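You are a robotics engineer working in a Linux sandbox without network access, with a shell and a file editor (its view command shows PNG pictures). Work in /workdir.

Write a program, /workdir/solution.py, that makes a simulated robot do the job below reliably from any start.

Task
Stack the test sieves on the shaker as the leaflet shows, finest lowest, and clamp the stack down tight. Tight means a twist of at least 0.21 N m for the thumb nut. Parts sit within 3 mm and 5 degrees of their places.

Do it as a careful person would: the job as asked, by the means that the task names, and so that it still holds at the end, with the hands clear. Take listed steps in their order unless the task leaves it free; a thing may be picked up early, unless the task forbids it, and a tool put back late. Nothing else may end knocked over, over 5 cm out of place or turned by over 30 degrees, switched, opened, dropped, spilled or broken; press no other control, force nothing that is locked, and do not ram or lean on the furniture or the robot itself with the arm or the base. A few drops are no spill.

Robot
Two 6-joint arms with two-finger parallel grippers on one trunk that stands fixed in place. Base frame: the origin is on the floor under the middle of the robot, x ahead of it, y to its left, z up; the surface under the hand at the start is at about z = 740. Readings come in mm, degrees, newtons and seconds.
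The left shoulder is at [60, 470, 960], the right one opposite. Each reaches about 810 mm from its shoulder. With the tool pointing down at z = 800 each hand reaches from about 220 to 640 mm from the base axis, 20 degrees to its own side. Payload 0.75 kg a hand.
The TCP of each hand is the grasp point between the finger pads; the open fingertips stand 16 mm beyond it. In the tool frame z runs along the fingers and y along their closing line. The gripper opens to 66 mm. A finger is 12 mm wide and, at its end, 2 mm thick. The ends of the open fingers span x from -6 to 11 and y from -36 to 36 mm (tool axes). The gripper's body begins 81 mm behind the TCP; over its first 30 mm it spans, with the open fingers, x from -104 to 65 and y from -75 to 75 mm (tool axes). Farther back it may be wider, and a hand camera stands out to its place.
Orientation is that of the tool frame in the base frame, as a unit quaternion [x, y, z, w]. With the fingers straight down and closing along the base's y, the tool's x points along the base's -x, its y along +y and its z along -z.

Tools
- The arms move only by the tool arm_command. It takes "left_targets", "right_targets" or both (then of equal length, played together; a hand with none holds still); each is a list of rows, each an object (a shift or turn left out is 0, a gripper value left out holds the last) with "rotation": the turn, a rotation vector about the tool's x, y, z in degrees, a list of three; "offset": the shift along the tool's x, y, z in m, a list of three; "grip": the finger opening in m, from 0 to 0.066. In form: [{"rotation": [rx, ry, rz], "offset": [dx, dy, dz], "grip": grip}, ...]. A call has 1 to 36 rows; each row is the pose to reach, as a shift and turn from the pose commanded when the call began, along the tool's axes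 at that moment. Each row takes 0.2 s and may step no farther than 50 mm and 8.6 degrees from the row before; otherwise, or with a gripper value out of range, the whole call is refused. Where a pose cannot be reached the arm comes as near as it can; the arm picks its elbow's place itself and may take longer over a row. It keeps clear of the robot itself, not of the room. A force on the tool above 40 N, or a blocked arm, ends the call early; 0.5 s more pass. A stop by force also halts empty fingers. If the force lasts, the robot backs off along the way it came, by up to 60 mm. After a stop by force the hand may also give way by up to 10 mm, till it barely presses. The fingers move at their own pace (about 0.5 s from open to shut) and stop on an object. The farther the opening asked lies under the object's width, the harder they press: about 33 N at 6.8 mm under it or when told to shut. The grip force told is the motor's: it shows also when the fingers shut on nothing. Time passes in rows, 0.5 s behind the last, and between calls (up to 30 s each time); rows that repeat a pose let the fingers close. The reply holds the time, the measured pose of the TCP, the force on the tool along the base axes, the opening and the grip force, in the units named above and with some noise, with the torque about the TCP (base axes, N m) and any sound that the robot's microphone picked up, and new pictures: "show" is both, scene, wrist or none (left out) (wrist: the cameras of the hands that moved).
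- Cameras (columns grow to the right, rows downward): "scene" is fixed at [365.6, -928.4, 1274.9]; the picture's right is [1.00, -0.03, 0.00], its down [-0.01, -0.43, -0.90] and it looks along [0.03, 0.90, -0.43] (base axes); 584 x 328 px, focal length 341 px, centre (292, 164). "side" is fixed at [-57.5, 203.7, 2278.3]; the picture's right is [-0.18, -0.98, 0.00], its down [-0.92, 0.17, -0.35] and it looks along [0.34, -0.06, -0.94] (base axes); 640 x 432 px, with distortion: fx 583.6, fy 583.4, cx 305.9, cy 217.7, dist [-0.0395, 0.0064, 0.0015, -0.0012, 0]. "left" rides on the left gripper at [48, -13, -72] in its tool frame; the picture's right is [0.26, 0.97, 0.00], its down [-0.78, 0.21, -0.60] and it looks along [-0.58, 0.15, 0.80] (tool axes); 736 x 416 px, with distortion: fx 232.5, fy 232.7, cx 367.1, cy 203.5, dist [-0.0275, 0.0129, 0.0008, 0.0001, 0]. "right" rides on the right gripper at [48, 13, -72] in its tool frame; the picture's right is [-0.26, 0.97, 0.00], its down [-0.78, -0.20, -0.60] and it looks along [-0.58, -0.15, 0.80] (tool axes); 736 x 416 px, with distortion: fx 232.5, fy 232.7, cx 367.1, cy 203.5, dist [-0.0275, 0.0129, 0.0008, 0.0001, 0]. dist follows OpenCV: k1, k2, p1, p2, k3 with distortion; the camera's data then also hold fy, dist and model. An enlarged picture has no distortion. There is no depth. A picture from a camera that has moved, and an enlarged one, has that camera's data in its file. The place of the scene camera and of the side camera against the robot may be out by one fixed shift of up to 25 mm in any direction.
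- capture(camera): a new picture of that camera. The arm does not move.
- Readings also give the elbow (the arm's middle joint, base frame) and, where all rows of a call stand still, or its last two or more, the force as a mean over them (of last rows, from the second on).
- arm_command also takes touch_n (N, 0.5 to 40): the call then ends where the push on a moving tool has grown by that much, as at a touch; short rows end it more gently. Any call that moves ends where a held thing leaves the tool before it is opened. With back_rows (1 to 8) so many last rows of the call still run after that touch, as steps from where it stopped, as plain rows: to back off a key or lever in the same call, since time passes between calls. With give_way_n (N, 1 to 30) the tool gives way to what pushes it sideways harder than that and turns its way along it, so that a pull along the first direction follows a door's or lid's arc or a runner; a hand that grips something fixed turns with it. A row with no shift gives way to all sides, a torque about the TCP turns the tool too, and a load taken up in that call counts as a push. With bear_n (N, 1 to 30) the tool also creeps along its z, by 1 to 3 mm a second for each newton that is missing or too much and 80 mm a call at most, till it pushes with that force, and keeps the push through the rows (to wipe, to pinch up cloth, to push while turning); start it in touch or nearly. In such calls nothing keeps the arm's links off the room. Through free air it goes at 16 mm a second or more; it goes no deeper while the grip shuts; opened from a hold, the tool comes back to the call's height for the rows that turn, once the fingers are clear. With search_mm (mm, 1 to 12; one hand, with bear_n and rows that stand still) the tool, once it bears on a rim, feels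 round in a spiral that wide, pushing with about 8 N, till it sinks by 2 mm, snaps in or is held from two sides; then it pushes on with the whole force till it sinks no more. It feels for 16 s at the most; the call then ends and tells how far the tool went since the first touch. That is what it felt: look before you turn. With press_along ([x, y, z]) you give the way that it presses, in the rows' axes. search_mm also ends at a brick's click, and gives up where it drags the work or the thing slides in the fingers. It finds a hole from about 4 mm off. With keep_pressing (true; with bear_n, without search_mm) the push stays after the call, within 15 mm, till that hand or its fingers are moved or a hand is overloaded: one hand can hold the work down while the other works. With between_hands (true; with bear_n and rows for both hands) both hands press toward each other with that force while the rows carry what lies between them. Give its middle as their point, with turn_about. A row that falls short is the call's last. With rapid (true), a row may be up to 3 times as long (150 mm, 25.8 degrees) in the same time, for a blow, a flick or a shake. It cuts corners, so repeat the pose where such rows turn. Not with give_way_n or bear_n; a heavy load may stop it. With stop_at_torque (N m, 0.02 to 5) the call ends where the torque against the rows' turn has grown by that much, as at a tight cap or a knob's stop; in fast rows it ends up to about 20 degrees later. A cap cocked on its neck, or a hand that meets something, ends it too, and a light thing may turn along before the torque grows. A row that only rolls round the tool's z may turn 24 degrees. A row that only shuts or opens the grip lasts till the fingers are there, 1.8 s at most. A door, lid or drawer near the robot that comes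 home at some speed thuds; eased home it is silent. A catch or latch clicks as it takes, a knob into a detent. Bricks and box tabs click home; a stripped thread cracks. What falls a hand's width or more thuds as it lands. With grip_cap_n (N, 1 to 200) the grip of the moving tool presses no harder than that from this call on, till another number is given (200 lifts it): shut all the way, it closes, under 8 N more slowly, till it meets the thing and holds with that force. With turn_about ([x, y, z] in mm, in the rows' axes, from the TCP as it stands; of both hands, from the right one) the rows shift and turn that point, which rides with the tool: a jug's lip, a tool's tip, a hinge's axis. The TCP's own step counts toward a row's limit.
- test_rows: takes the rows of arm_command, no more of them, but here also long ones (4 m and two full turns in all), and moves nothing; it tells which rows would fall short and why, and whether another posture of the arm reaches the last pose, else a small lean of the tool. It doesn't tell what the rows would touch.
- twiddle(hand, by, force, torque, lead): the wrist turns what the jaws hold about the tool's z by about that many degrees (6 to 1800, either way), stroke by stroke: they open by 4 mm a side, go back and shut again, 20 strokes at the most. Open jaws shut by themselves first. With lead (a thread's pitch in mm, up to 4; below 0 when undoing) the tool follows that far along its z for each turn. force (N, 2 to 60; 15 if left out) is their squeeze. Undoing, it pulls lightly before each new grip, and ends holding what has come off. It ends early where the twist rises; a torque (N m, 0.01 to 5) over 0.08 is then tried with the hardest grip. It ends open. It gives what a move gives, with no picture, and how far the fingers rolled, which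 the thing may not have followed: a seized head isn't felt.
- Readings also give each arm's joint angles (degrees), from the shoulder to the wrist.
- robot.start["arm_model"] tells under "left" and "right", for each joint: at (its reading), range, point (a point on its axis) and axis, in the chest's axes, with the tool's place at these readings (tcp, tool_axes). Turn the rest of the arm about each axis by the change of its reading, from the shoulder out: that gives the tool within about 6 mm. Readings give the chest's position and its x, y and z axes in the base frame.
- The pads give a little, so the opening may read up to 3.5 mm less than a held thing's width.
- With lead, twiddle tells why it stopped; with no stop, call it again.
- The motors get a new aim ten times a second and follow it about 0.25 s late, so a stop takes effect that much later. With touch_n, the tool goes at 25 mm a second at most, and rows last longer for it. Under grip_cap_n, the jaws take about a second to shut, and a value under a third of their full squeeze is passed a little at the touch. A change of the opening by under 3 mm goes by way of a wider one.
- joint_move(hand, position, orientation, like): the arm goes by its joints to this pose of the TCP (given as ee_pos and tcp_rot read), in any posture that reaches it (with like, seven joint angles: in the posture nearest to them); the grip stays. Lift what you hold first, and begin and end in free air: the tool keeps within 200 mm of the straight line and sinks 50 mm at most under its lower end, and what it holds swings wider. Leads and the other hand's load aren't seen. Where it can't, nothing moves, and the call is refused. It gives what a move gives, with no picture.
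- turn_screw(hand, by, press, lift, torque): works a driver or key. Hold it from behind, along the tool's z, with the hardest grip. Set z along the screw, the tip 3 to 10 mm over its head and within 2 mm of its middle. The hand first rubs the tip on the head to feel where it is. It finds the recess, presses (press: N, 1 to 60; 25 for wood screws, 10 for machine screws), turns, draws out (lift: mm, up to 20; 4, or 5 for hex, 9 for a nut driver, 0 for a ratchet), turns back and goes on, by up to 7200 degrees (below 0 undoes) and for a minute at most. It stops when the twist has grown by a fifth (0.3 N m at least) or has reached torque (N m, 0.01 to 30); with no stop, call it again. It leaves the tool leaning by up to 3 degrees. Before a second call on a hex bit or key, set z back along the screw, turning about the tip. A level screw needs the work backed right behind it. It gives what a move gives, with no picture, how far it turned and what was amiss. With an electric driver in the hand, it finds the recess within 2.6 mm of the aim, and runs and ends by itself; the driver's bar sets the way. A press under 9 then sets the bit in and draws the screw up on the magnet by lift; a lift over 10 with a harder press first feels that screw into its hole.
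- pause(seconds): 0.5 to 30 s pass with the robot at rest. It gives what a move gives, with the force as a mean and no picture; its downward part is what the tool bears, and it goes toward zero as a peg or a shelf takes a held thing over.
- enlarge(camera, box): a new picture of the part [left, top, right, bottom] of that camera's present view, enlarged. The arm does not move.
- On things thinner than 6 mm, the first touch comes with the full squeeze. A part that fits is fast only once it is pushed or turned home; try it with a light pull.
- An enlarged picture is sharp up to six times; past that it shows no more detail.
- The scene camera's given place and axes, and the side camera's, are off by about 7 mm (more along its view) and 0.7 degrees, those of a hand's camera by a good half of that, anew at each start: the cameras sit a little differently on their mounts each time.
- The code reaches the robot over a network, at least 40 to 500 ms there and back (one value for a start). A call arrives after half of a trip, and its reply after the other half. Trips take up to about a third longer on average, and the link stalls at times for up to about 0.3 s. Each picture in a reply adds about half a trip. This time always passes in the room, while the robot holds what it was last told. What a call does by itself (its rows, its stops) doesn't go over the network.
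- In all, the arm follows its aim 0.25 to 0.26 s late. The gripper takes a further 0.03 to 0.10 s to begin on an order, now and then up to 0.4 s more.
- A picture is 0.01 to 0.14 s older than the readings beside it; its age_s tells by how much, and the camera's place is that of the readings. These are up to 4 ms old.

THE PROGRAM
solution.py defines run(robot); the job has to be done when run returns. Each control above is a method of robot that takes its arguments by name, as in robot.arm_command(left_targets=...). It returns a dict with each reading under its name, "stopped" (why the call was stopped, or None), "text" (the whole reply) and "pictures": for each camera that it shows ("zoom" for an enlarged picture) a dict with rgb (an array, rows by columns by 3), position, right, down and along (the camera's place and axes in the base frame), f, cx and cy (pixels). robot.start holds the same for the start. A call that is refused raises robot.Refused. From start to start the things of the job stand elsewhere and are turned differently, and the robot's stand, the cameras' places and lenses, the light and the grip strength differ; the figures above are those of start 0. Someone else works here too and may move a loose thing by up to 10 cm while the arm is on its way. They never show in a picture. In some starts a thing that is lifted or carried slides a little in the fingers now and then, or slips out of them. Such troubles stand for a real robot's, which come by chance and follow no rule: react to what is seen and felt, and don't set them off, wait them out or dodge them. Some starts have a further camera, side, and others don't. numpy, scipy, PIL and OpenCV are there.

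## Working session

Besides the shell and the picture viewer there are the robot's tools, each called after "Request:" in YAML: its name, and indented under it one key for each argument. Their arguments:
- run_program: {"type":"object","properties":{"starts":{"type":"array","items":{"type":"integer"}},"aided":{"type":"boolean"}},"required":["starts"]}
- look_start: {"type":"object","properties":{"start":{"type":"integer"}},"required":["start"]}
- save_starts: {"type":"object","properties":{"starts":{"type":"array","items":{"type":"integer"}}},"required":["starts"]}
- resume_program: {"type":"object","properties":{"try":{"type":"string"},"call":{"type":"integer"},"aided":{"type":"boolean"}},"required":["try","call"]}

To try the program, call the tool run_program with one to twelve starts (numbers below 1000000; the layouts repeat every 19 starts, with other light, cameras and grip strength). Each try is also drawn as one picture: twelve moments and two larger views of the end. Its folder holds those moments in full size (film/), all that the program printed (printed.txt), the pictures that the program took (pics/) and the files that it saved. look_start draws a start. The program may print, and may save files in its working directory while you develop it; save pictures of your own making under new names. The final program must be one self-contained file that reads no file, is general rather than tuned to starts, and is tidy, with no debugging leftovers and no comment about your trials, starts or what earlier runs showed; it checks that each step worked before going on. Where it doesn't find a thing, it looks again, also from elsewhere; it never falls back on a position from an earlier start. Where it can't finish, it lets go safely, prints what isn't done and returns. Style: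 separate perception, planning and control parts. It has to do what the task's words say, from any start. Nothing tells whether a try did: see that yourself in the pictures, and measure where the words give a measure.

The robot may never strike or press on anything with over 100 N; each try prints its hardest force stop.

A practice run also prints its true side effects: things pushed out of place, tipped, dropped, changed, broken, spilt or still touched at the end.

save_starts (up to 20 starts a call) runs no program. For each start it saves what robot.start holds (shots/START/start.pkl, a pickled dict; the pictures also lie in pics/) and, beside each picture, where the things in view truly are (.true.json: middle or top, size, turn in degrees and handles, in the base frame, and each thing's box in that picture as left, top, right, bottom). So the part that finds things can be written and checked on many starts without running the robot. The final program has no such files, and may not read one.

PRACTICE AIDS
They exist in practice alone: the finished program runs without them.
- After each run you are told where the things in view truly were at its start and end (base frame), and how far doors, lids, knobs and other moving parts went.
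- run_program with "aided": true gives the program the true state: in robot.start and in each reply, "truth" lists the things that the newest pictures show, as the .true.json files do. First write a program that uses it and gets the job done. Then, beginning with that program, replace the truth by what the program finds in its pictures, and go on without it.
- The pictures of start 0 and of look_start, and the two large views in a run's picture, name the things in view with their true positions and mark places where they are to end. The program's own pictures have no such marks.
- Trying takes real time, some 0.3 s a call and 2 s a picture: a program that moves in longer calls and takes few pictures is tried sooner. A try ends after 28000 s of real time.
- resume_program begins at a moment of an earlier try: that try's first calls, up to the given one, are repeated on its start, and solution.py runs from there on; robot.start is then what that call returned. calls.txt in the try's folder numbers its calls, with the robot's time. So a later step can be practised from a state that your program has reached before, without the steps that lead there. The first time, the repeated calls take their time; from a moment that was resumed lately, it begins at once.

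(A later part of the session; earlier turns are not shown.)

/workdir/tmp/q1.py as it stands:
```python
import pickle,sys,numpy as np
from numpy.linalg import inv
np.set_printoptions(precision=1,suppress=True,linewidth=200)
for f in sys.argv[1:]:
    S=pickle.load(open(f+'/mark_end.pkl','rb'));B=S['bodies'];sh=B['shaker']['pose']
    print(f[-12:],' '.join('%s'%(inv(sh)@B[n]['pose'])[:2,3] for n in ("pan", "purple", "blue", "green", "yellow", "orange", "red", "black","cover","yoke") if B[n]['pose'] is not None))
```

```bash
cd /workdir/runs; for s in 1 3 5 7 9 15 16 18; do echo "== $s: $(grep -c 'LOWER.*False' 033_start$s/log.txt) blocked: $(grep 'LOWER.*False' 033_start$s/log.txt | awk '{printf $4" "}')"; grep -E "TROUBLE|REFUSED|REPLY|FEEL|Error" 033_start$s/log.txt | grep -v "torque grew" | cut -c1-120 | head -8; done; python /workdir/tmp/q1.py 033_start{1,5,7,9,15,16,18}; grep -E "look|adopt|FAIL" 033_start3/log.txt | cut -c1-90 | head -40
```

```text
== 1: 0 blocked: 
== 3: 0 blocked: 
== 5: 0 blocked: 
[20 39s] TROUBLE Trouble('the pan is not where it was')
== 7: 0 blocked: 
[120 192s] TROUBLE Trouble('the yellow is not where it was')
== 9: 0 blocked: 
[425 630s]    REPLY arm_command stopped in row 2 (left hand): it sank and bears again, or is held from two sides; the co
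[426 631s]   FEEL [-1.14  3.58 -4.54]
== 15: 3 blocked: pan pan second 
[48 83s] TROUBLE Trouble('the pan does not sit in its place')
[302 447s] TROUBLE Trouble('the black is not where it was')
[469 698s]    REPLY arm_command None ['the left tool went since the first touch: [-1.1, -0.8, -0.6]']
[470 699s]   FEEL [-2.32  0.48  0.96]
[488 729s]    REPLY arm_command stopped in row 2 (left hand): it sank and bears again, or is held from two sides; the co
[489 730s]   FEEL [-0.65  3.2  -4.83]
== 16: 3 blocked: pan pan orange 
[63 100s] TROUBLE Trouble('the pan does not sit in its place')
[158 229s] TROUBLE Trouble('the blue is not where it was')
[513 749s]    REPLY arm_command None ['the right tool went since the first touch: [0.3, 0.1, -0.8]']
[514 750s]   FEEL [-0.33  0.17 -4.41]
[646 1037s]    REPLY arm_command stopped in row 2 (left hand): it sank and bears again, or is held from two sides; the c
[647 1038s]   FEEL [-0.47  0.83 -4.14]
== 18: 3 blocked: pan pan pan 
[76 110s] TROUBLE Trouble('the pan does not sit in its place')
033_start1 [ 0.6 -0.1] [0.5 0.4] [ 0.4 -0. ] [0.3 0.4] [ 0.9 -0.6] [ 0.6 -0.5] [ 0.7 -0.5] [ 0.2 -0.3] [0.2 0.1] [ 0.4 -0.5]
033_start5 [ 0.6 -0.1] [ 0.3 -0.4] [ 0.6 -0.5] [ 0.7 -0.1] [ 0.4 -0.3] [ 0.1 -0.2] [ 0.4 -0.5] [ 0.7 -0.6] [ 0.6 -0.6] [ 0.5 -0.6]
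033_start7 [0.4 0.3] [0.1 0.6] [0.2 0.1] [ 0.4 -0.3] [ 0.4 -0.7] [ 1.  -0.7] [ 0.8 -0.3] [ 0.4 -0.1] [0.7 0.3] [0.3 0.5]
033_start9 [-0.6  0.3] [ 0.8 -0.7] [ 0.  -1.3] [ 0.6 -1.2] [ 0.1 -1.2] [-0.8 -1.7] [-1.  -2.1] [-0.9 -2.6] [-0.4 -2.3] [ 0.6 -0.7]
033_start15 [0.2 0.1] [-0.1 -0.5] [-0.2  0.3] [-0.1 -0.6] [-0.4 -0.9] [-0.2 -1.3] [-0.1 -1.7] [-0.4 -2. ] [-0.4 -2.6] [ 1.1 -0.5]
033_start16 [ 0.1 -0.3] [-0. -0.] [-0.2 -0.5] [-0.3 -1. ] [-0.7 -0.8] [ 0.5 -0.7] [-0.1 -1.4] [-0.2 -2. ] [-0.2 -1.9] [ 0.3 -0.3]
033_start18 [ 0.2 -0.1] [-0.2  0.4] [ 0.4 -0.6] [ 1.2 -1.1] [ 0.8 -1. ] [ 0.7 -1.1] [ 0.8 -1.3] [ 0.  -1.9] [-0.3 -2.4] [ 0.  -0.3]
[5 8s]   look 1 left [160   0 576 235]
[5 8s]     adopt shaker [494.82  37.76 785.5 ] sc 0.80
[5 8s]     adopt yellow [620.82 181.62 764.  ] sc 0.74
[5 8s]     adopt black [ 528.82 -169.87  764.  ] sc 0.60
[7 13s]   look 2 left [160   0 576 235]
[7 13s]     adopt blue [359.57 172.66 764.  ] sc 0.72
[7 13s]     adopt purple [ 376.98 -151.22  764.01] sc 0.62
[7 13s]     adopt pan [515.73 365.82 764.  ] sc 0.61
[7 13s]     adopt first nut [359.91  48.51 758.  ] sc 0.62
[7 13s]     adopt second nut [333.15 -47.43 758.  ] sc 0.70
[9 20s]   look 3 left [160   0 576 235]
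[9 20s]     adopt red [343.8  412.14 764.04] sc 0.75
[11 24s]   look 4 left [160   0 576 235]
[11 24s]     adopt cover [469.17 503.56 767.  ] sc 0.88
[14 30s]   look 5 right [160   0 576 235]
[14 30s]     adopt orange [ 423.   -315.26  764.01] sc 0.65
[16 34s]   look 6 right [160   0 576 235]
[16 34s]     adopt yoke [ 595.67 -385.37  754.  ] sc 0.84
[18 39s]   look 7 right [160   0 576 235]
[18 39s]     track shaker FAIL sup 0.98 sh 0.18 sc 0.78 [ 4.46 -0.71  0.96 -0.27 -0.1   0.
[20 41s]   look 8 right [160   0 576 235]
[23 47s]   look 9 left [160   0 576 235]
[25 50s]   look 10 left [160   0 576 235]
[28 54s]   look 11 right [160   0 576 235]
[30 57s]   look 12 right [160   0 576 235]
```

```bash
cd /workdir/runs; awk -F'[[ ]' '$2>=30 && $2<=100' 033_start18/log.txt | grep -vE "look|  dock" | cut -c1-125 | head -60; for s in 15 16; do awk -F'[[ ]' '$2>=30 && $2<=100' 033_start$s/log.txt | grep -E "MOVE|sink|LOWER|rests|release" | cut -c1-125 | head -14; done
```

```text
[32 58s]     track pan OK sup 0.92 sh 0.58 sc 0.59 [-2.41  1.82  0.64  1.86  0.04 -0.07]
[32 58s]  insert left 
[35 71s]     track pan OK sup 0.84 sh 0.57 sc 0.60 [ 0.17  0.4  -0.08 -1.03  0.72  0.08]
[35 71s]     track shaker OK sup 1.00 sh 0.17 sc 0.86 [-1.6   0.34 -0.63  0.02 -0.19 -0.27]
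[38 74s]     track pan OK sup 0.89 sh 0.58 sc 0.62 [-0.73 -0.54  0.24  1.   -0.79 -0.46]
[38 74s]     track shaker OK sup 0.98 sh 0.17 sc 0.84 [ 0.04  0.27  0.02 -0.1  -0.14 -0.06]
[41 76s]     track pan OK sup 0.90 sh 0.57 sc 0.64 [ 1.17  1.49  0.23 -2.63  2.67  0.81]
[41 76s]     track shaker OK sup 0.98 sh 0.17 sc 0.85 [ 0.09  0.2   0.    0.03 -0.11  0.02]
[44 79s]     track pan OK sup 0.86 sh 0.57 sc 0.64 [-0.07 -0.04  0.03 -0.05  0.17 -0.06]
[44 79s]     track shaker OK sup 0.98 sh 0.16 sc 0.85 [-0.12 -0.07  0.18 -0.08 -0.02 -0.04]
[45 80s]   sink 5.7 [ 0.83  0.58 -0.04 -0.07 -0.11  0.11] F [ 0.8  -0.5   2.7   0.08  0.09 -0.02] w 2.8
[46 81s]   sink 4.5 [-1.12  0.52 -3.94  0.04  0.25  0.13] F [-4.2   6.    6.2   0.15  0.05 -0.06] w 2.8
[47 82s]   sink 2.9 [-0.01  0.1  -2.69  0.1  -0.05 -0.35] F [-5.1   5.3   8.8   0.16  0.06  0.07] w 2.8
[48 83s]  LOWER pan False
[49 83s]     track pan OK sup 0.85 sh 0.57 sc 0.64 [-0.09 -0.14 -0.05 -0.05 -0.01 -0.13]
[49 83s]     track shaker OK sup 1.00 sh 0.17 sc 0.85 [ 0.09  0.02  0.28 -0.06 -0.05 -0.03]
[54 87s]     track pan OK sup 0.91 sh 0.57 sc 0.65 [-0.02 -0.03 -0.02 -0.05  0.09 -0.04]
[54 87s]     track shaker OK sup 0.98 sh 0.16 sc 0.84 [-0.25  0.11  0.   -0.04 -0.    0.02]
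[55 89s]   sink 5.4 [ 0.52  0.12  0.12 -0.21 -0.13 -0.08] F [0.   1.2  3.2  0.05 0.13 0.  ] w 2.8
[56 90s]   sink 4.4 [-1.15  0.45 -3.88  0.18  0.2   0.06] F [-1.7   1.8   6.3   0.14  0.1   0.08] w 2.8
[57 91s]   sink 2.9 [-0.1   0.15 -2.7   0.21  0.06 -0.18] F [-3.4   2.9   9.    0.16  0.14  0.11] w 2.8
[58 92s]  LOWER pan False
[58 92s]  watcher left 
[60 96s]     track pan OK sup 0.89 sh 0.57 sc 0.65 [-0.05 -0.08 -0.01 -0.13  0.1  -0.08]
[60 96s]     track shaker OK sup 0.96 sh 0.18 sc 0.83 [ 0.26  0.19  0.14 -0.04 -0.03 -0.03]
[61 96s]     track shaker OK sup 0.91 sh 0.45 sc 0.67 [-2.52 -1.38  1.58  0.1  -0.15  0.1 ]
[61 96s]     track pan OK sup 0.91 sh 0.59 sc 0.70 [-1.24  0.47 -0.37 -0.36 -1.55 -0.22]
[66 100s]     track pan OK sup 0.85 sh 0.58 sc 0.63 [ 0.02 -0.2  -0.02 -0.63  1.1  -0.2 ]
[66 100s]     track shaker OK sup 0.98 sh 0.16 sc 0.86 [-0.1  -0.12 -0.02 -0.03 -0.03 -0.05]
[67 100s]     track shaker OK sup 0.96 sh 0.40 sc 0.70 [-0.08 -0.15  0.24 -0.08 -0.08  0.02]
[67 100s]     track pan OK sup 0.90 sh 0.60 sc 0.70 [-0.23  0.21 -0.26 -0.06 -0.42 -0.05]
[72 106s]   sink 6.5 [ 0.74  0.8   0.68 -0.05 -0.11  0.15] F [ 1.1  -1.5   2.8   0.03  0.12 -0.02] w 2.5
[73 107s]   sink 3.8 [-0.33  0.26 -2.41  0.17  0.17  0.04] F [ 0.7  -0.6   4.7   0.15  0.16 -0.04] w 2.5
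[73 107s]  LOWER pan True
[73 107s]  release pan [-0.69  0.86  0.41 -0.65  0.04 -0.51]
[76 110s]     track pan OK sup 0.82 sh 0.62 sc 0.60 [-0.22 -0.52  0.33  3.02 -2.01 -0.01]
[76 110s]  rests True [-0.07 -0.2   0.27  2.5  -1.7   0.  ]
[76 110s] TROUBLE Trouble('the pan does not sit in its place')
[76 110s]  stack pan
[76 110s] MOVE pan  left twist -90 lean -35 spin 240 turn -0 cost 3.4 None 0.3s
[76 110s]  pick pan left
[76 110s]  park right
[79 116s]     track pan OK sup 0.80 sh 0.60 sc 0.59 [-0.17 -0.1  -0.25  0.76 -0.4  -0.01]
[82 119s]     track pan OK sup 0.80 sh 0.67 sc 0.59 [-0.06 -0.38 -0.01  0.47 -0.3  -0.01]
[85 122s]   sink 17.9 [ 1.56  1.57  0.43 -0.32 -0.15  0.37] F [ 1.2  -0.6   4.    0.1   0.09 -0.03] w 19.7
[88 124s]     track pan OK sup 0.87 sh 0.60 sc 0.65 [-0.2   0.07  0.27 -2.21  3.07 -0.04]
[88 124s]  insert left 
[90 126s]     track pan OK sup 0.82 sh 0.59 sc 0.60 [ 0.24  0.45  0.03 -0.57  0.79  0.17]
[90 126s]     track shaker OK sup 0.98 sh 0.19 sc 0.85 [-0.43  0.16 -0.04 -0.02 -0.04 -0.04]
[93 129s]     track pan OK sup 0.87 sh 0.59 sc 0.65 [ 0.19  0.3   0.08 -0.39  0.67  0.15]
[93 129s]     track shaker OK sup 0.96 sh 0.19 sc 0.82 [-0.13 -0.18 -0.03 -0.07 -0.03 -0.07]
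[96 132s]   sink 6.7 [ 0.92  1.02 -0.67 -0.01  0.11  0.26] F [ 0.8  -0.2   4.    0.06  0.1  -0.01] w 2.3
[97 133s]   sink 5.2 [-0.48  0.57 -3.74  0.12  0.1   0.18] F [ 1.2  -0.4   4.9   0.14  0.09  0.  ] w 2.3
[98 134s]   sink 2.7 [-0.33  0.19 -2.61  0.24  0.16 -0.18] F [-1.3   2.8   8.4   0.21  0.22  0.08] w 2.3
[99 135s]  LOWER pan False
[100 135s]     track pan OK sup 0.87 sh 0.59 sc 0.64 [ 0.12  0.23  0.04 -0.33  0.32  0.13]
[100 135s]     track shaker OK sup 0.98 sh 0.19 sc 0.83 [ 0.11  0.14  0.14 -0.04 -0.04 -0.02]
[31 60s]   sink 17.2 [ 0.53  0.69  0.49  0.01 -0.25  0.01] F [-1.1   0.2   2.6   0.06  0.1   0.04] w 20.3
[44 79s]   sink 6.0 [ 0.74 -0.25  0.31  0.09 -0.09 -0.16] F [ 2.1  -1.4   2.9   0.13  0.08  0.  ] w 1.0
[45 80s]   sink 4.2 [-0.38  0.6  -3.47  0.15  0.17 -0.1 ] F [ 0.3  -1.2   4.9   0.24  0.08  0.07] w 1.0
[45 80s]  LOWER pan True
[45 80s]  release pan [ 0.17 -0.27  1.47  0.16  0.25  0.04]
[48 83s]  rests True [ 0.45  0.12  0.96  2.92  0.96 -0.  ]
[48 83s] MOVE pan  left twist 90 lean -35 spin 120 turn 0 cost 2.8 None 0.5s
[57 102s]   sink 17.5 [ 0.82  0.46  0.44 -0.28 -0.34  0.4 ] F [ 0.5  -0.3   3.    0.08  0.16 -0.01] w 19.9
[66 111s]   sink 6.3 [-0.51  0.87 -0.67  0.15 -0.21  0.13] F [ 1.4  -2.2   2.6   0.08  0.15 -0.01] w 1.7
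[67 112s]   sink 5.2 [-0.91  0.38 -3.97  0.16  0.27  0.09] F [-2.1   0.7   6.8  -0.01  0.17 -0.06] w 1.7
[68 113s]   sink 3.0 [-0.23  0.04 -2.84 -0.01  0.16 -0.12] F [-0.7  -1.2   9.2   0.    0.34 -0.04] w 1.7
[69 114s]  LOWER pan False
[77 122s]   sink 5.6 [-0.13  1.01 -2.2   0.05  0.25  0.05] F [ 2.6  -1.9   2.3   0.04  0.09  0.02] w 1.7
[78 123s]   sink 6.7 [-0.67  0.39 -4.06  0.18  0.17  0.08] F [ 0.2  -1.1   6.5  -0.04  0.25 -0.03] w 1.7
[35 68s]   sink 16.8 [-0.78  0.05 -1.66 -0.01  0.01  0.34] F [0.1  0.   2.5  0.01 0.06 0.04] w 19.7
[59 96s]   sink 6.7 [ 0.42 -1.08  1.09 -0.4  -0.11  0.28] F [-8.1   8.2   1.9  -0.06  0.04  0.04] w 2.1
[60 97s]   sink 3.4 [-0.1   0.1  -3.31 -0.    0.   -0.  ] F [-5.4   6.    4.9  -0.01  0.01  0.  ] w 2.1
[60 97s]  LOWER pan True
[60 97s]  release pan [ 0.69  0.27  1.31 -0.07  0.02 -0.04]
[63 100s]  rests True [-0.32  0.28  0.88  2.75  0.18  0.  ]
[63 100s] MOVE pan  left twist -90 lean -35 spin 240 turn -0 cost 2.9 None 0.5s
[75 123s]   sink 16.5 [ 1.25  0.89 -0.81 -0.05 -0.12  0.34] F [ 2.   -1.9   3.1   0.06  0.12 -0.03] w 20.2
[88 136s]   sink 6.4 [-1.05  0.04 -0.36 -0.02  0.12  0.27] F [ 0.9  -1.    1.5   0.12  0.02 -0.04] w 2.3
[89 137s]   sink 4.9 [ 0.07  0.19 -4.03  0.04 -0.01 -0.1 ] F [-2.9   5.    7.    0.24  0.22  0.  ] w 2.3
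[90 138s]   sink 3.0 [-0.41  0.44 -2.73  0.17  0.17  0.04] F [-3.8   3.8   9.4   0.33  0.23  0.08] w 2.3
[91 139s]  LOWER pan False
```

```bash
cd /workdir && wc -l src/* && cat src/a_base.py src/b_models.py src/c_belief.py
```

```text
  123 src/a_base.py
  234 src/b_models.py
  140 src/c_belief.py
  154 src/d_vision.py
  233 src/e_scene.py
  301 src/f_plan.py
  211 src/g_control.py
  358 src/h_job.py
 1754 total
"""Stacks the test sieves on the shaker and clamps the stack down.

Parts: geometry, models, perception, planning, control and the job itself.
Lengths are in mm, angles in radians, poses are 4 x 4 matrices. A part's frame
lies in the middle of its top face, with z up.
"""
import itertools
import math
from contextlib import contextmanager

import cv2
import numpy as np
from numpy.linalg import inv, norm
from scipy.ndimage import gaussian_filter1d, maximum_filter
from scipy.spatial.distance import cdist
from scipy.spatial.transform import Rotation

DEG = math.pi / 180
TABLE_Z = 740.0
HANDS = ("left", "right")
OTHER = {"left": "right", "right": "left"}


class Trouble(Exception):
    """A step did not work out and may be tried again."""


class Stopped(Trouble):
    """The robot ended a move early."""


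# ---------------------------------------------------------------- geometry

def shift(x=0.0, y=0.0, z=0.0):
    pose = np.eye(4)
    pose[:3, 3] = x, y, z
    return pose


def turn_y(angle):
    c, s = math.cos(angle), math.sin(angle)
    return np.array([[c, 0, s, 0], [0, 1, 0, 0], [-s, 0, c, 0], [0, 0, 0, 1.0]])


def turn_z(angle):
    c, s = math.cos(angle), math.sin(angle)
    return np.array([[c, -s, 0, 0], [s, c, 0, 0], [0, 0, 1, 0], [0, 0, 0, 1.0]])


def to_pose(step):
    """The pose given by a shift and a rotation vector."""
    pose = shift(*step[:3])
    pose[:3, :3] = cv2.Rodrigues(np.array(step[3:], float))[0]
    return pose


def to_step(pose):
    return np.r_[pose[:3, 3], Rotation.from_matrix(pose[:3, :3]).as_rotvec()]


def carry(pose, points):
    return points @ pose[:3, :3].T + pose[:3, 3]


def adjoint(pose):
    """Takes a small motion in the axes of pose to the axes that pose is given in."""
    out = np.zeros((6, 6))
    out[:3, :3] = out[3:, 3:] = pose[:3, :3]
    out[:3, 3:] = np.cross(pose[:3, 3], pose[:3, :3].T).T
    return out


def blend(a, b, share):
    return a @ to_pose(share * to_step(inv(a) @ b))


def wrap(angle, period=2 * math.pi):
    return (angle + period / 2) % period - period / 2


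def heading(pose):
    return math.atan2(pose[1, 0], pose[0, 0])


def tilt(pose):
    return math.acos(np.clip(pose[2, 2], -1, 1))


def upright(x, y, z, yaw=0.0):
    return shift(x, y, z) @ turn_z(yaw)


def tool_down(yaw, lean=0.0):
    """Fingers down. The camera is on the side opposite to yaw; lean lowers that side."""
    return turn_z(yaw) @ turn_y(math.pi - lean)


# Convex solids are arrays of planes: outward normal and offset.

def block(low, high):
    return np.r_[np.c_[np.eye(3), -np.array(high, float)], np.c_[-np.eye(3), low]]


def prism(radius, low, high, y=0.0, sides=20):
    a = np.arange(sides) * 2 * math.pi / sides
    walls = np.c_[np.cos(a), np.sin(a), 0 * a, -radius * math.cos(math.pi / sides) - y * np.sin(a)]
    return np.r_[walls, [[0, 0, 1, -high], [0, 0, -1, low]]]


def distance_to(solid, points):
    return (points @ solid[:, :3].T + solid[:, 3]).max(1)


def hidden_by(solid, points, eye, margin):
    """Which points the solid, grown by margin, hides from the eye."""
    a = points @ solid[:, :3].T + solid[:, 3] - margin
    b = solid[:, :3] @ eye + solid[:, 3] - margin
    t = a / np.where(abs(a - b) < 1e-9, 1e-9, a - b)
    enter = np.where(a > 0, np.where(b > 0, 2, t), 0).max(1)
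    leave = np.where((a <= 0) & (b > 0), t, 1).min(1)
    return enter < leave


# ------------------------------------------------------------------ models
# An edge is an array of rows: a point and the edge's direction there. A part's shape gives its
# edges and solids, the angle after which it looks the same (period, 0 if round), how far a fit of
# it is trusted (doubt), how it is gripped, and how deep it sinks into its seat (entry).

def circle(radius, z, count, x=0.0, y=0.0):
    a = (np.arange(count) + 0.5) * 2 * math.pi / count
    c, s = np.cos(a), np.sin(a)
    return np.c_[x + radius * c, y + radius * s, z + 0 * a, -s, c, 0 * a]


def line(a, b, count):
    a, b = np.array(a, float), np.array(b, float)
    share = (np.arange(count)[:, None] + 0.5) / count
    return np.c_[a + share * (b - a), np.tile((b - a) / norm(b - a), (count, 1))]


def outline(half_x, half_y, z, spacing):
    corners = [(half_x, half_y, z), (-half_x, half_y, z), (-half_x, -half_y, z), (half_x, -half_y, z)]
    return np.vstack([line(corners[i - 1], corners[i], max(3, int(math.dist(corners[i - 1], corners[i]) / spacing)))
                      for i in range(4)])


def facing(edge, eye):
    """The part of an anticlockwise edge whose wall faces the eye."""
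    sight = eye - edge[:, :3]
    return edge[sight[:, 0] * edge[:, 4] - sight[:, 1] * edge[:, 3] > 0.05 * norm(sight, axis=1)]


def seen_into(edge, eye, radius):
    """The part of a sunken edge that shows through the round opening at z = 0."""
    share = -edge[:, 2:3] / (eye[2] - edge[:, 2:3])
    return edge[norm(edge[:, :2] + share * (eye[:2] - edge[:, :2]), axis=1) < radius]


def not_behind(solids, edge, eye):
    for solid in solids:
        edge = edge[~hidden_by(solid, edge[:, :3], eye, -0.5)]
    return edge


def flanks(radius, low, high, count, eye, y=0.0):
    """The two outlines of an upright cylinder."""
    reach = math.hypot(eye[0], eye[1] - y)
    if reach < radius + 0.25 * abs(eye[2] - high):
        return np.zeros((0, 6))
    a = math.atan2(eye[1] - y, eye[0]) + np.array([-1, 1]) * math.acos(radius / reach)
    return np.vstack([line((u, v, low), (u, v, high), count)
                      for u, v in zip(radius * np.cos(a), y + radius * np.sin(a))])


def chamfered(radius, size, count, eye, outward=1):
    """The top edge of a wall, outside (1) or inside (-1), where its chamfer shows."""
    low, high = circle(radius, -size, count), circle(radius - outward * size, 0, count)
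    normal = np.c_[outward * low[:, :2] / radius, np.ones(count)]
    return np.where((((eye - low[:, :3]) * normal).sum(1) > 0)[:, None], low, high)


class Sieve:
    radius, bore, pitch, height = 38.5, 36.0, 18.0, 24.0
    floor, label = (32.8, -16.0), 22 * DEG
    period, doubt = 0.0, 0.15
    solids = [prism(radius, -pitch, 0)]
    stencil = np.r_[circle(radius, 0, 120), circle(bore, 0, 120)]
    pinch, width, opening, entry = (37.25, 0, -6.0), 2.5, 20.0, 6.0
    settling, askew = (1, 1, 2, 2.5, 2.5, 1), 2.2 * DEG
    twists, leans = (-math.pi / 2, math.pi / 2), (0, 7, 14, 21, 28, 35, 42, 48, -10, -20, -35, -45)

    def edges(self, eye):
        return np.vstack([chamfered(self.radius, 0.45, 64, eye), chamfered(self.bore, 0.45, 64, eye, -1),
                          seen_into(circle(*self.floor, 40), eye, self.bore - 0.7),
                          facing(circle(self.radius, -self.pitch, 48), eye),
                          flanks(self.radius, -self.pitch + 2, -2, 4, eye)])


class Pan(Sieve):
    floor = (35.9, -15.2)


class Cover:
    radius, knob, pitch, height = 38.5, 12.0, 21.0, 27.0
    disc = -18.0
    period, doubt = 0.0, 0.2
    solids = [prism(radius, -pitch, disc), prism(knob, disc, 0)]
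    stencil = np.r_[circle(radius, disc, 240)]
    pinch, width, opening, entry = (0, 0, -8.0), 24.0, 44.0, 6.0
    settling, askew = (1, 1, 2, 2.5, 2.5, 1), 2.2 * DEG
    twists, leans = (0,), (0, 8, 16, 24, 30, 36, 42)

    def edges(self, eye):
        return np.vstack([not_behind(self.solids[1:], circle(self.radius, self.disc, 72), eye), circle(self.knob, 0, 36),
                          facing(circle(self.radius, -self.pitch, 48), eye),
                          facing(circle(self.knob, self.disc, 24), eye),
                          flanks(self.knob, self.disc + 1, -1, 7, eye)])


class Yoke:
    radius, half_width, height, pitch, span, hole = 95.0, 12.0, 14.0, 14.0, 78.0, 4.9
    period, doubt = math.pi, 0.2
    solids = [block((-radius, -half_width, -height), (radius, half_width, 0))]
    stencil = np.r_[outline(radius, half_width, 0, 3), outline(radius, half_width, 0, 0.7)[:34],
                    -outline(radius, half_width, 0, 0.7)[:34]]
    pinch, width, opening, entry = (0, 0, -5.5), 24.0, 44.0, 26.0
    settling, askew = (1, 1, 2, 2.5, 2.5, 1), 2.2 * DEG
    twists, leans = (0,), (0, 8, 16, 24, 30, 35, -24, -32, -40, -46)

    def edges(self, eye):
        return np.vstack([outline(self.radius, self.half_width, 0, 3.5),
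                          facing(outline(self.radius, self.half_width, -self.height, 6), eye),
                          circle(self.hole, 0, 16, self.span), circle(self.hole, 0, 16, -self.span)])


class Nut:
    radius, height, wheel, hole, lead = 16.0, 18.0, 12.0, 4.3, 1.25
    period, doubt = 0.0, 0.2
    solids = [prism(radius, -wheel, 0), prism(8.5, -height, -wheel)]
    stencil = np.r_[circle(radius - 0.5, 0, 60), circle(hole, 0, 16)]
    pinch, width, opening, entry = (0, 0, -6.0), 32.0, 50.0, 4.5
    settling, askew = (0.5, 0.5, 1.5, 3, 3, 1), 9 * DEG
    twists, leans = (0,), (0, 8, 16, 24, 30, 36, 42, 47)

    def edges(self, eye):
        return np.vstack([chamfered(self.radius, 1.05, 48, eye), circle(self.hole, 0, 24),
                          facing(circle(self.radius, -self.wheel, 36), eye),
                          flanks(self.radius + 0.25, 1 - self.wheel, -2, 6, eye)])


class Shaker:
    """Its frame lies in the middle of the deck."""
    radius, height, deck = 110.0, 45.5, (49.5, 94.6)
    ring, span, post, shoulder, stud, tip = 6.5, 78.0, 7.5, 172.0, 4.0, 198.0
    period, doubt = math.pi, 0.25
    solids = [block((-72, -107, -height), (72, 107, -2)),
              prism(post, 0, shoulder, span, 10), prism(post, 0, shoulder, -span, 10),
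              prism(stud, shoulder, tip, span, 10), prism(stud, shoulder, tip, -span, 10),
              block((-12, -135, -height), (12, 135, -37))]
    stencil = np.r_[outline(*deck, 0, 3), circle(36, ring, 60), circle(40, ring, 60)]

    def edges(self, eye):
        flat = np.r_[outline(*self.deck, 0, 7), circle(36, self.ring, 32), circle(40, self.ring, 32)]
        found = [not_behind(self.solids[1:], flat, eye)]
        for y in (-self.span, self.span):
            found += [flanks(self.post, 6, self.shoulder - 2, 22, eye, y), circle(self.post - 0.2, self.shoulder, 14, 0, y),
                      flanks(self.stud - 0.3, self.shoulder + 4, self.tip - 2, 6, eye, y)]
        return np.vstack(found)


class Stud:
    """The threaded end of one of the shaker's posts, in the shaker's frame."""
    radius, period, doubt = 40.0, math.pi, 0.15

    def __init__(self, y):
        self.y = y

    def edges(self, eye):
        return flanks(Shaker.stud - 0.3, Shaker.shoulder + 2, Shaker.tip - 1.5, 36, eye, self.y)


class Fingers:
    """The two fingers in the tool frame."""
    tip, near, far, thickness = 14.0, 8.2, -1.7, 2.09
    pinch = shift((near + far) / 2, 0, tip - 5)
    radius, period, doubt = 33.0, 2 * math.pi, 0.1

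    def __init__(self, opening):
        self.half = opening / 2 - 0.08
        self.solids = []
        for side in (-1, 1):
            planes = np.array([[0, 0, 1, -self.tip], [0, 0, -1, -81], [0, -side, 0, self.half],
                               [0, side, 0.47, -self.half - self.thickness - 0.47 * self.tip],
                               [1, 0, 0.23, -self.near - 0.23 * self.tip], [-1, 0, 0.38, self.far - 0.38 * self.tip]])
            self.solids.append(planes / norm(planes[:, :3], axis=1)[:, None])

    def edges(self, eye):
        found = []
        for side in (-1, 1):
            near, far = np.array([[self.near, side * self.half, self.tip], [self.far, side * self.half, self.tip]])
            ridge = near + (0, side * self.thickness, 0)
            outer, inner = np.array([[0.203, side * 0.442, -1], [-0.351, side * 0.099, -1]])
            found += [line(near - (1, 0, 0), far + (1, 0, 0), 8), line(ridge + 1.5 * outer, ridge + 38 * outer, 20),
                      line(far + 1.5 * inner, far + 42 * inner, 20)]
        return np.vstack(found)


class Chain:
    """Kinematics of one arm: waist, shoulder, elbow, forearm roll, wrist pitch and hand roll."""
    LOW = np.array([-120, -80, 12, -120, 8, -171]) * DEG
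    HIGH = np.array([120, 81, 150, 120, 124, 171]) * DEG
    SIGN = np.array([-1, 1, 1, -1, 1, -1])

    def __init__(self, model, chest):
        points = np.array(model["point"])
        self.shoulder = points[1] + chest
        self.upper, self.fore = math.dist(points[1], points[3]), math.dist(points[3], points[5])
        self.hand = math.dist(points[5], model["tcp"])

    def frames(self, q):
        """The frame behind each joint, and the tool's."""
        out = [shift(*self.shoulder) @ turn_z(-q[0])]
        for link in (turn_y(q[1]), shift(z=self.upper) @ turn_y(q[2]), shift(z=self.fore) @ turn_z(-q[3]),
                     turn_y(q[4]), turn_z(-q[5]), shift(z=self.hand)):
            out.append(out[-1] @ link)
        return np.array(out)

    def tool(self, q):
        return self.frames(q)[-1]

    def bones(self, q):
        """Points along the forearm and the hand."""
        elbow, wrist, tool = self.frames(q)[[2, 3, 6], :3, 3]
        return np.r_[np.linspace(elbow, wrist, 7), np.linspace(wrist, tool, 5)[1:]]

    def twists(self, frames):
        """How each joint moves the tool, one column a joint."""
        axes = frames[range(6), :3, [2, 1, 1, 2, 1, 2]] * self.SIGN[:, None]
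        return np.c_[np.cross(frames[:6, :3, 3], axes), axes].T

    def joints(self, pose):
        """The elbow-up posture for a pose; out of reach, the arm is stretched toward it."""
        x, y, z = pose[:3, 3] - self.hand * pose[:3, 2] - self.shoulder
        cosine = (x * x + y * y + z * z - self.upper ** 2 - self.fore ** 2) / (2 * self.upper * self.fore)
        elbow = math.acos(max(-1, min(1, cosine)))
        waist = -math.atan2(y, x)
        shoulder = math.atan2(math.hypot(x, y), z) - math.atan2(self.fore * math.sin(elbow),
                                                                self.upper + self.fore * math.cos(elbow))
        r = (turn_z(-waist) @ turn_y(shoulder + elbow))[:3, :3].T @ pose[:3, :3]
        return np.array([waist, shoulder, elbow, -math.atan2(r[1, 2], r[0, 2]),
                         math.acos(max(-1, min(1, r[2, 2]))), -math.atan2(r[2, 1], -r[2, 0])])

    def room(self, q):
        """The angle left to the nearest limit."""
        return min((q - self.LOW).min(), (self.HIGH - q).min())


# -------------------------------------------------------------- perception

class Body:
    """A thing on the table (holder None, pose in the base frame) or in a hand (pose in its tool frame)."""

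    def __init__(self, name, shape, slot):
        self.name, self.shape, self.slot = name, shape, slot
        self.pose = self.holder = None
        self.placed = self.label_known = False
        self.quality = 0.0


class Belief:
    """One Kalman filter over the poses of all things and the errors of both arms.

    An arm's true pose differs from its readings by an offset, a scale and a sag of the joints, by
    the place of its base, and by a drift that is only the same at nearby poses.
    """
    OFFSET, SCALE, SAG, BASE, DRIFT, MOUNT = (slice(6 * i, 6 * i + 6) for i in range(6))
    SPREAD = np.r_[np.array([1.5, 1.5, 1.5, 3, 3, 3]) * DEG, [0.008] * 6, np.array([0, 1, 1, 1, 1, 0]) * 0.4 * DEG / 300,
                   [6, 6, 6], [0.5 * DEG] * 3, [0.8] * 3, [0.22 * DEG] * 3, [3, 3, 5], [0.6 * DEG] * 3]
    MID_POSTURE = np.array([0, 40, 70, 0, 70, 0]) * DEG

    def __init__(self, chains, mounts, shapes):
        self.chains, self.mounts = chains, mounts
        size = len(self.SPREAD)
        self.slots = {hand: np.arange(size) + size * i for i, hand in enumerate(HANDS)}
        self.errors = {hand: np.zeros(size) for hand in HANDS}
        self.postures, self.openings = {}, {}
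        self.bodies = {name: Body(name, shape, np.arange(6) + 2 * size + 6 * i)
                       for i, (name, shape) in enumerate(shapes.items())}
        self.cov = np.diag(np.r_[self.SPREAD, self.SPREAD, np.zeros(6 * len(shapes))] ** 2)

    def known(self):
        return [body for body in self.bodies.values() if body.pose is not None]

    def _tool(self, hand, q):
        chain, error = self.chains[hand], self.errors[hand]
        frames = chain.frames(q)
        twists = chain.twists(frames)
        lever = twists[2] + np.cross(twists[3:].T, carry(frames[-1], np.array([0, 0, -110.0])))[:, 2]
        away = q - self.MID_POSTURE
        about = shift(*chain.shoulder)
        pose = (about @ to_pose(error[self.BASE]) @ inv(about)
                @ chain.tool(q + error[self.OFFSET] + error[self.SCALE] * away + error[self.SAG] * lever))
        return pose @ to_pose(error[self.DRIFT]), np.c_[twists, twists * away, twists * lever,
                                                        adjoint(about), adjoint(pose), np.zeros((6, 6))]

    def tool(self, hand, q=None):
        """Where the tool truly is, now or in the posture q."""
        return self._tool(hand, self.postures[hand] if q is None else q)[0]

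    def mount(self, hand):
        return self.mounts[hand] @ to_pose(self.errors[hand][self.MOUNT])

    def camera(self, hand):
        return self.tool(hand) @ self.mount(hand)

    def place(self, body):
        return body.pose if body.holder is None else self.tool(body.holder) @ body.pose

    def posture_for(self, hand, goal, rounds=4):
        """The posture to be read when the tool truly is at goal."""
        chain, read = self.chains[hand], goal
        for _ in range(rounds):
            q = chain.joints(read)
            read = chain.tool(q) @ inv(self.tool(hand, q)) @ goal
        return chain.joints(read)

    def moved(self, hand, q):
        if hand in self.postures:
            step = to_step(inv(self.chains[hand].tool(self.postures[hand])) @ self.chains[hand].tool(q))
            keep = math.exp(-norm(step[:3]) / 200 - norm(step[3:]) / (45 * DEG))
            rows = self.slots[hand][self.DRIFT]
            self.errors[hand][self.DRIFT] *= keep
            self.cov[rows] *= keep
            self.cov[:, rows] *= keep
            self.cov[rows, rows] += (1 - keep ** 2) * self.SPREAD[self.DRIFT] ** 2
        self.postures[hand] = q

    def assume(self, body, pose, spread, holder=None):
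        """Forgets what was known of a body's pose.

        The spread, in mm and degrees along its axes, is relative to the holder or else to the shaker.
        """
        body.pose, body.holder = pose, holder
        self.cov[body.slot] = self.cov[:, body.slot] = 0
        shaker = self.bodies["shaker"]
        if holder is None and body is not shaker:
            follow = adjoint(inv(pose) @ shaker.pose)
            self.cov[body.slot] = follow @ self.cov[shaker.slot]
            self.cov[:, body.slot] = self.cov[:, shaker.slot] @ follow.T
        self.loosen(body, spread)

    def loosen(self, body, spread, about=None):
        """Lets a body move by this spread, along its own axes or those of the frame about."""
        motion = np.eye(6) if about is None else adjoint(inv(body.pose) @ about)
        motion = motion * spread * [1, 1, 1, DEG, DEG, DEG]
        self.cov[np.ix_(body.slot, body.slot)] += motion @ motion.T

    def respin(self, body, angle):
        """Turns the frame of a round body about its axis."""
        body.pose = body.pose @ turn_z(angle)
        change = adjoint(turn_z(-angle))
        self.cov[body.slot] = change @ self.cov[body.slot]
        self.cov[:, body.slot] = self.cov[:, body.slot] @ change.T

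    def sight(self, hand, body):
        """A body's pose in a hand's camera, and how it depends on the state."""
        tool, by_arm = self._tool(hand, self.postures[hand])
        camera, place = tool @ self.mount(hand), self.place(body)
        motion = np.zeros((6, len(self.cov)))
        motion[:, self.slots[hand]] -= by_arm
        motion[:, self.slots[hand][self.MOUNT]] -= adjoint(camera)
        if body.holder:
            motion[:, self.slots[body.holder]] += self._tool(body.holder, self.postures[body.holder])[1]
        if body.slot is not None:
            motion[:, body.slot] += adjoint(place)
        return inv(camera) @ place, adjoint(inv(place)) @ motion

    def absorb(self, hand, body, match):
        """Updates the state with a match of the body's edges in that hand's picture."""
        by_size = np.r_[(inv(match.pose)[:3, 3] - match.middle) / match.shape.radius, 0, 0, 0]
        doubt = match.shape.doubt * np.c_[adjoint(shift(*match.middle)) * [1, 1, 1, DEG, DEG, DEG], by_size]
        soften = inv(4 * np.eye(6) + match.information @ doubt @ doubt.T)
        information, pull = soften @ match.information, soften @ match.pull
        total = np.zeros(len(self.cov))
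        for _ in range(3):
            pose, motion = self.sight(hand, body)
            gain = self.cov @ motion.T @ inv(np.eye(6) + information @ motion @ self.cov @ motion.T)
            change = gain @ (pull - information @ (to_step(inv(match.pose) @ pose) - motion @ total)) - total
            total += change
            for side in HANDS:
                self.errors[side] += change[self.slots[side]]
            for other in self.known():
                other.pose = other.pose @ to_pose(change[other.slot])
        self.cov -= gain @ information @ motion @ self.cov
        self.cov = (self.cov + self.cov.T) / 2
```

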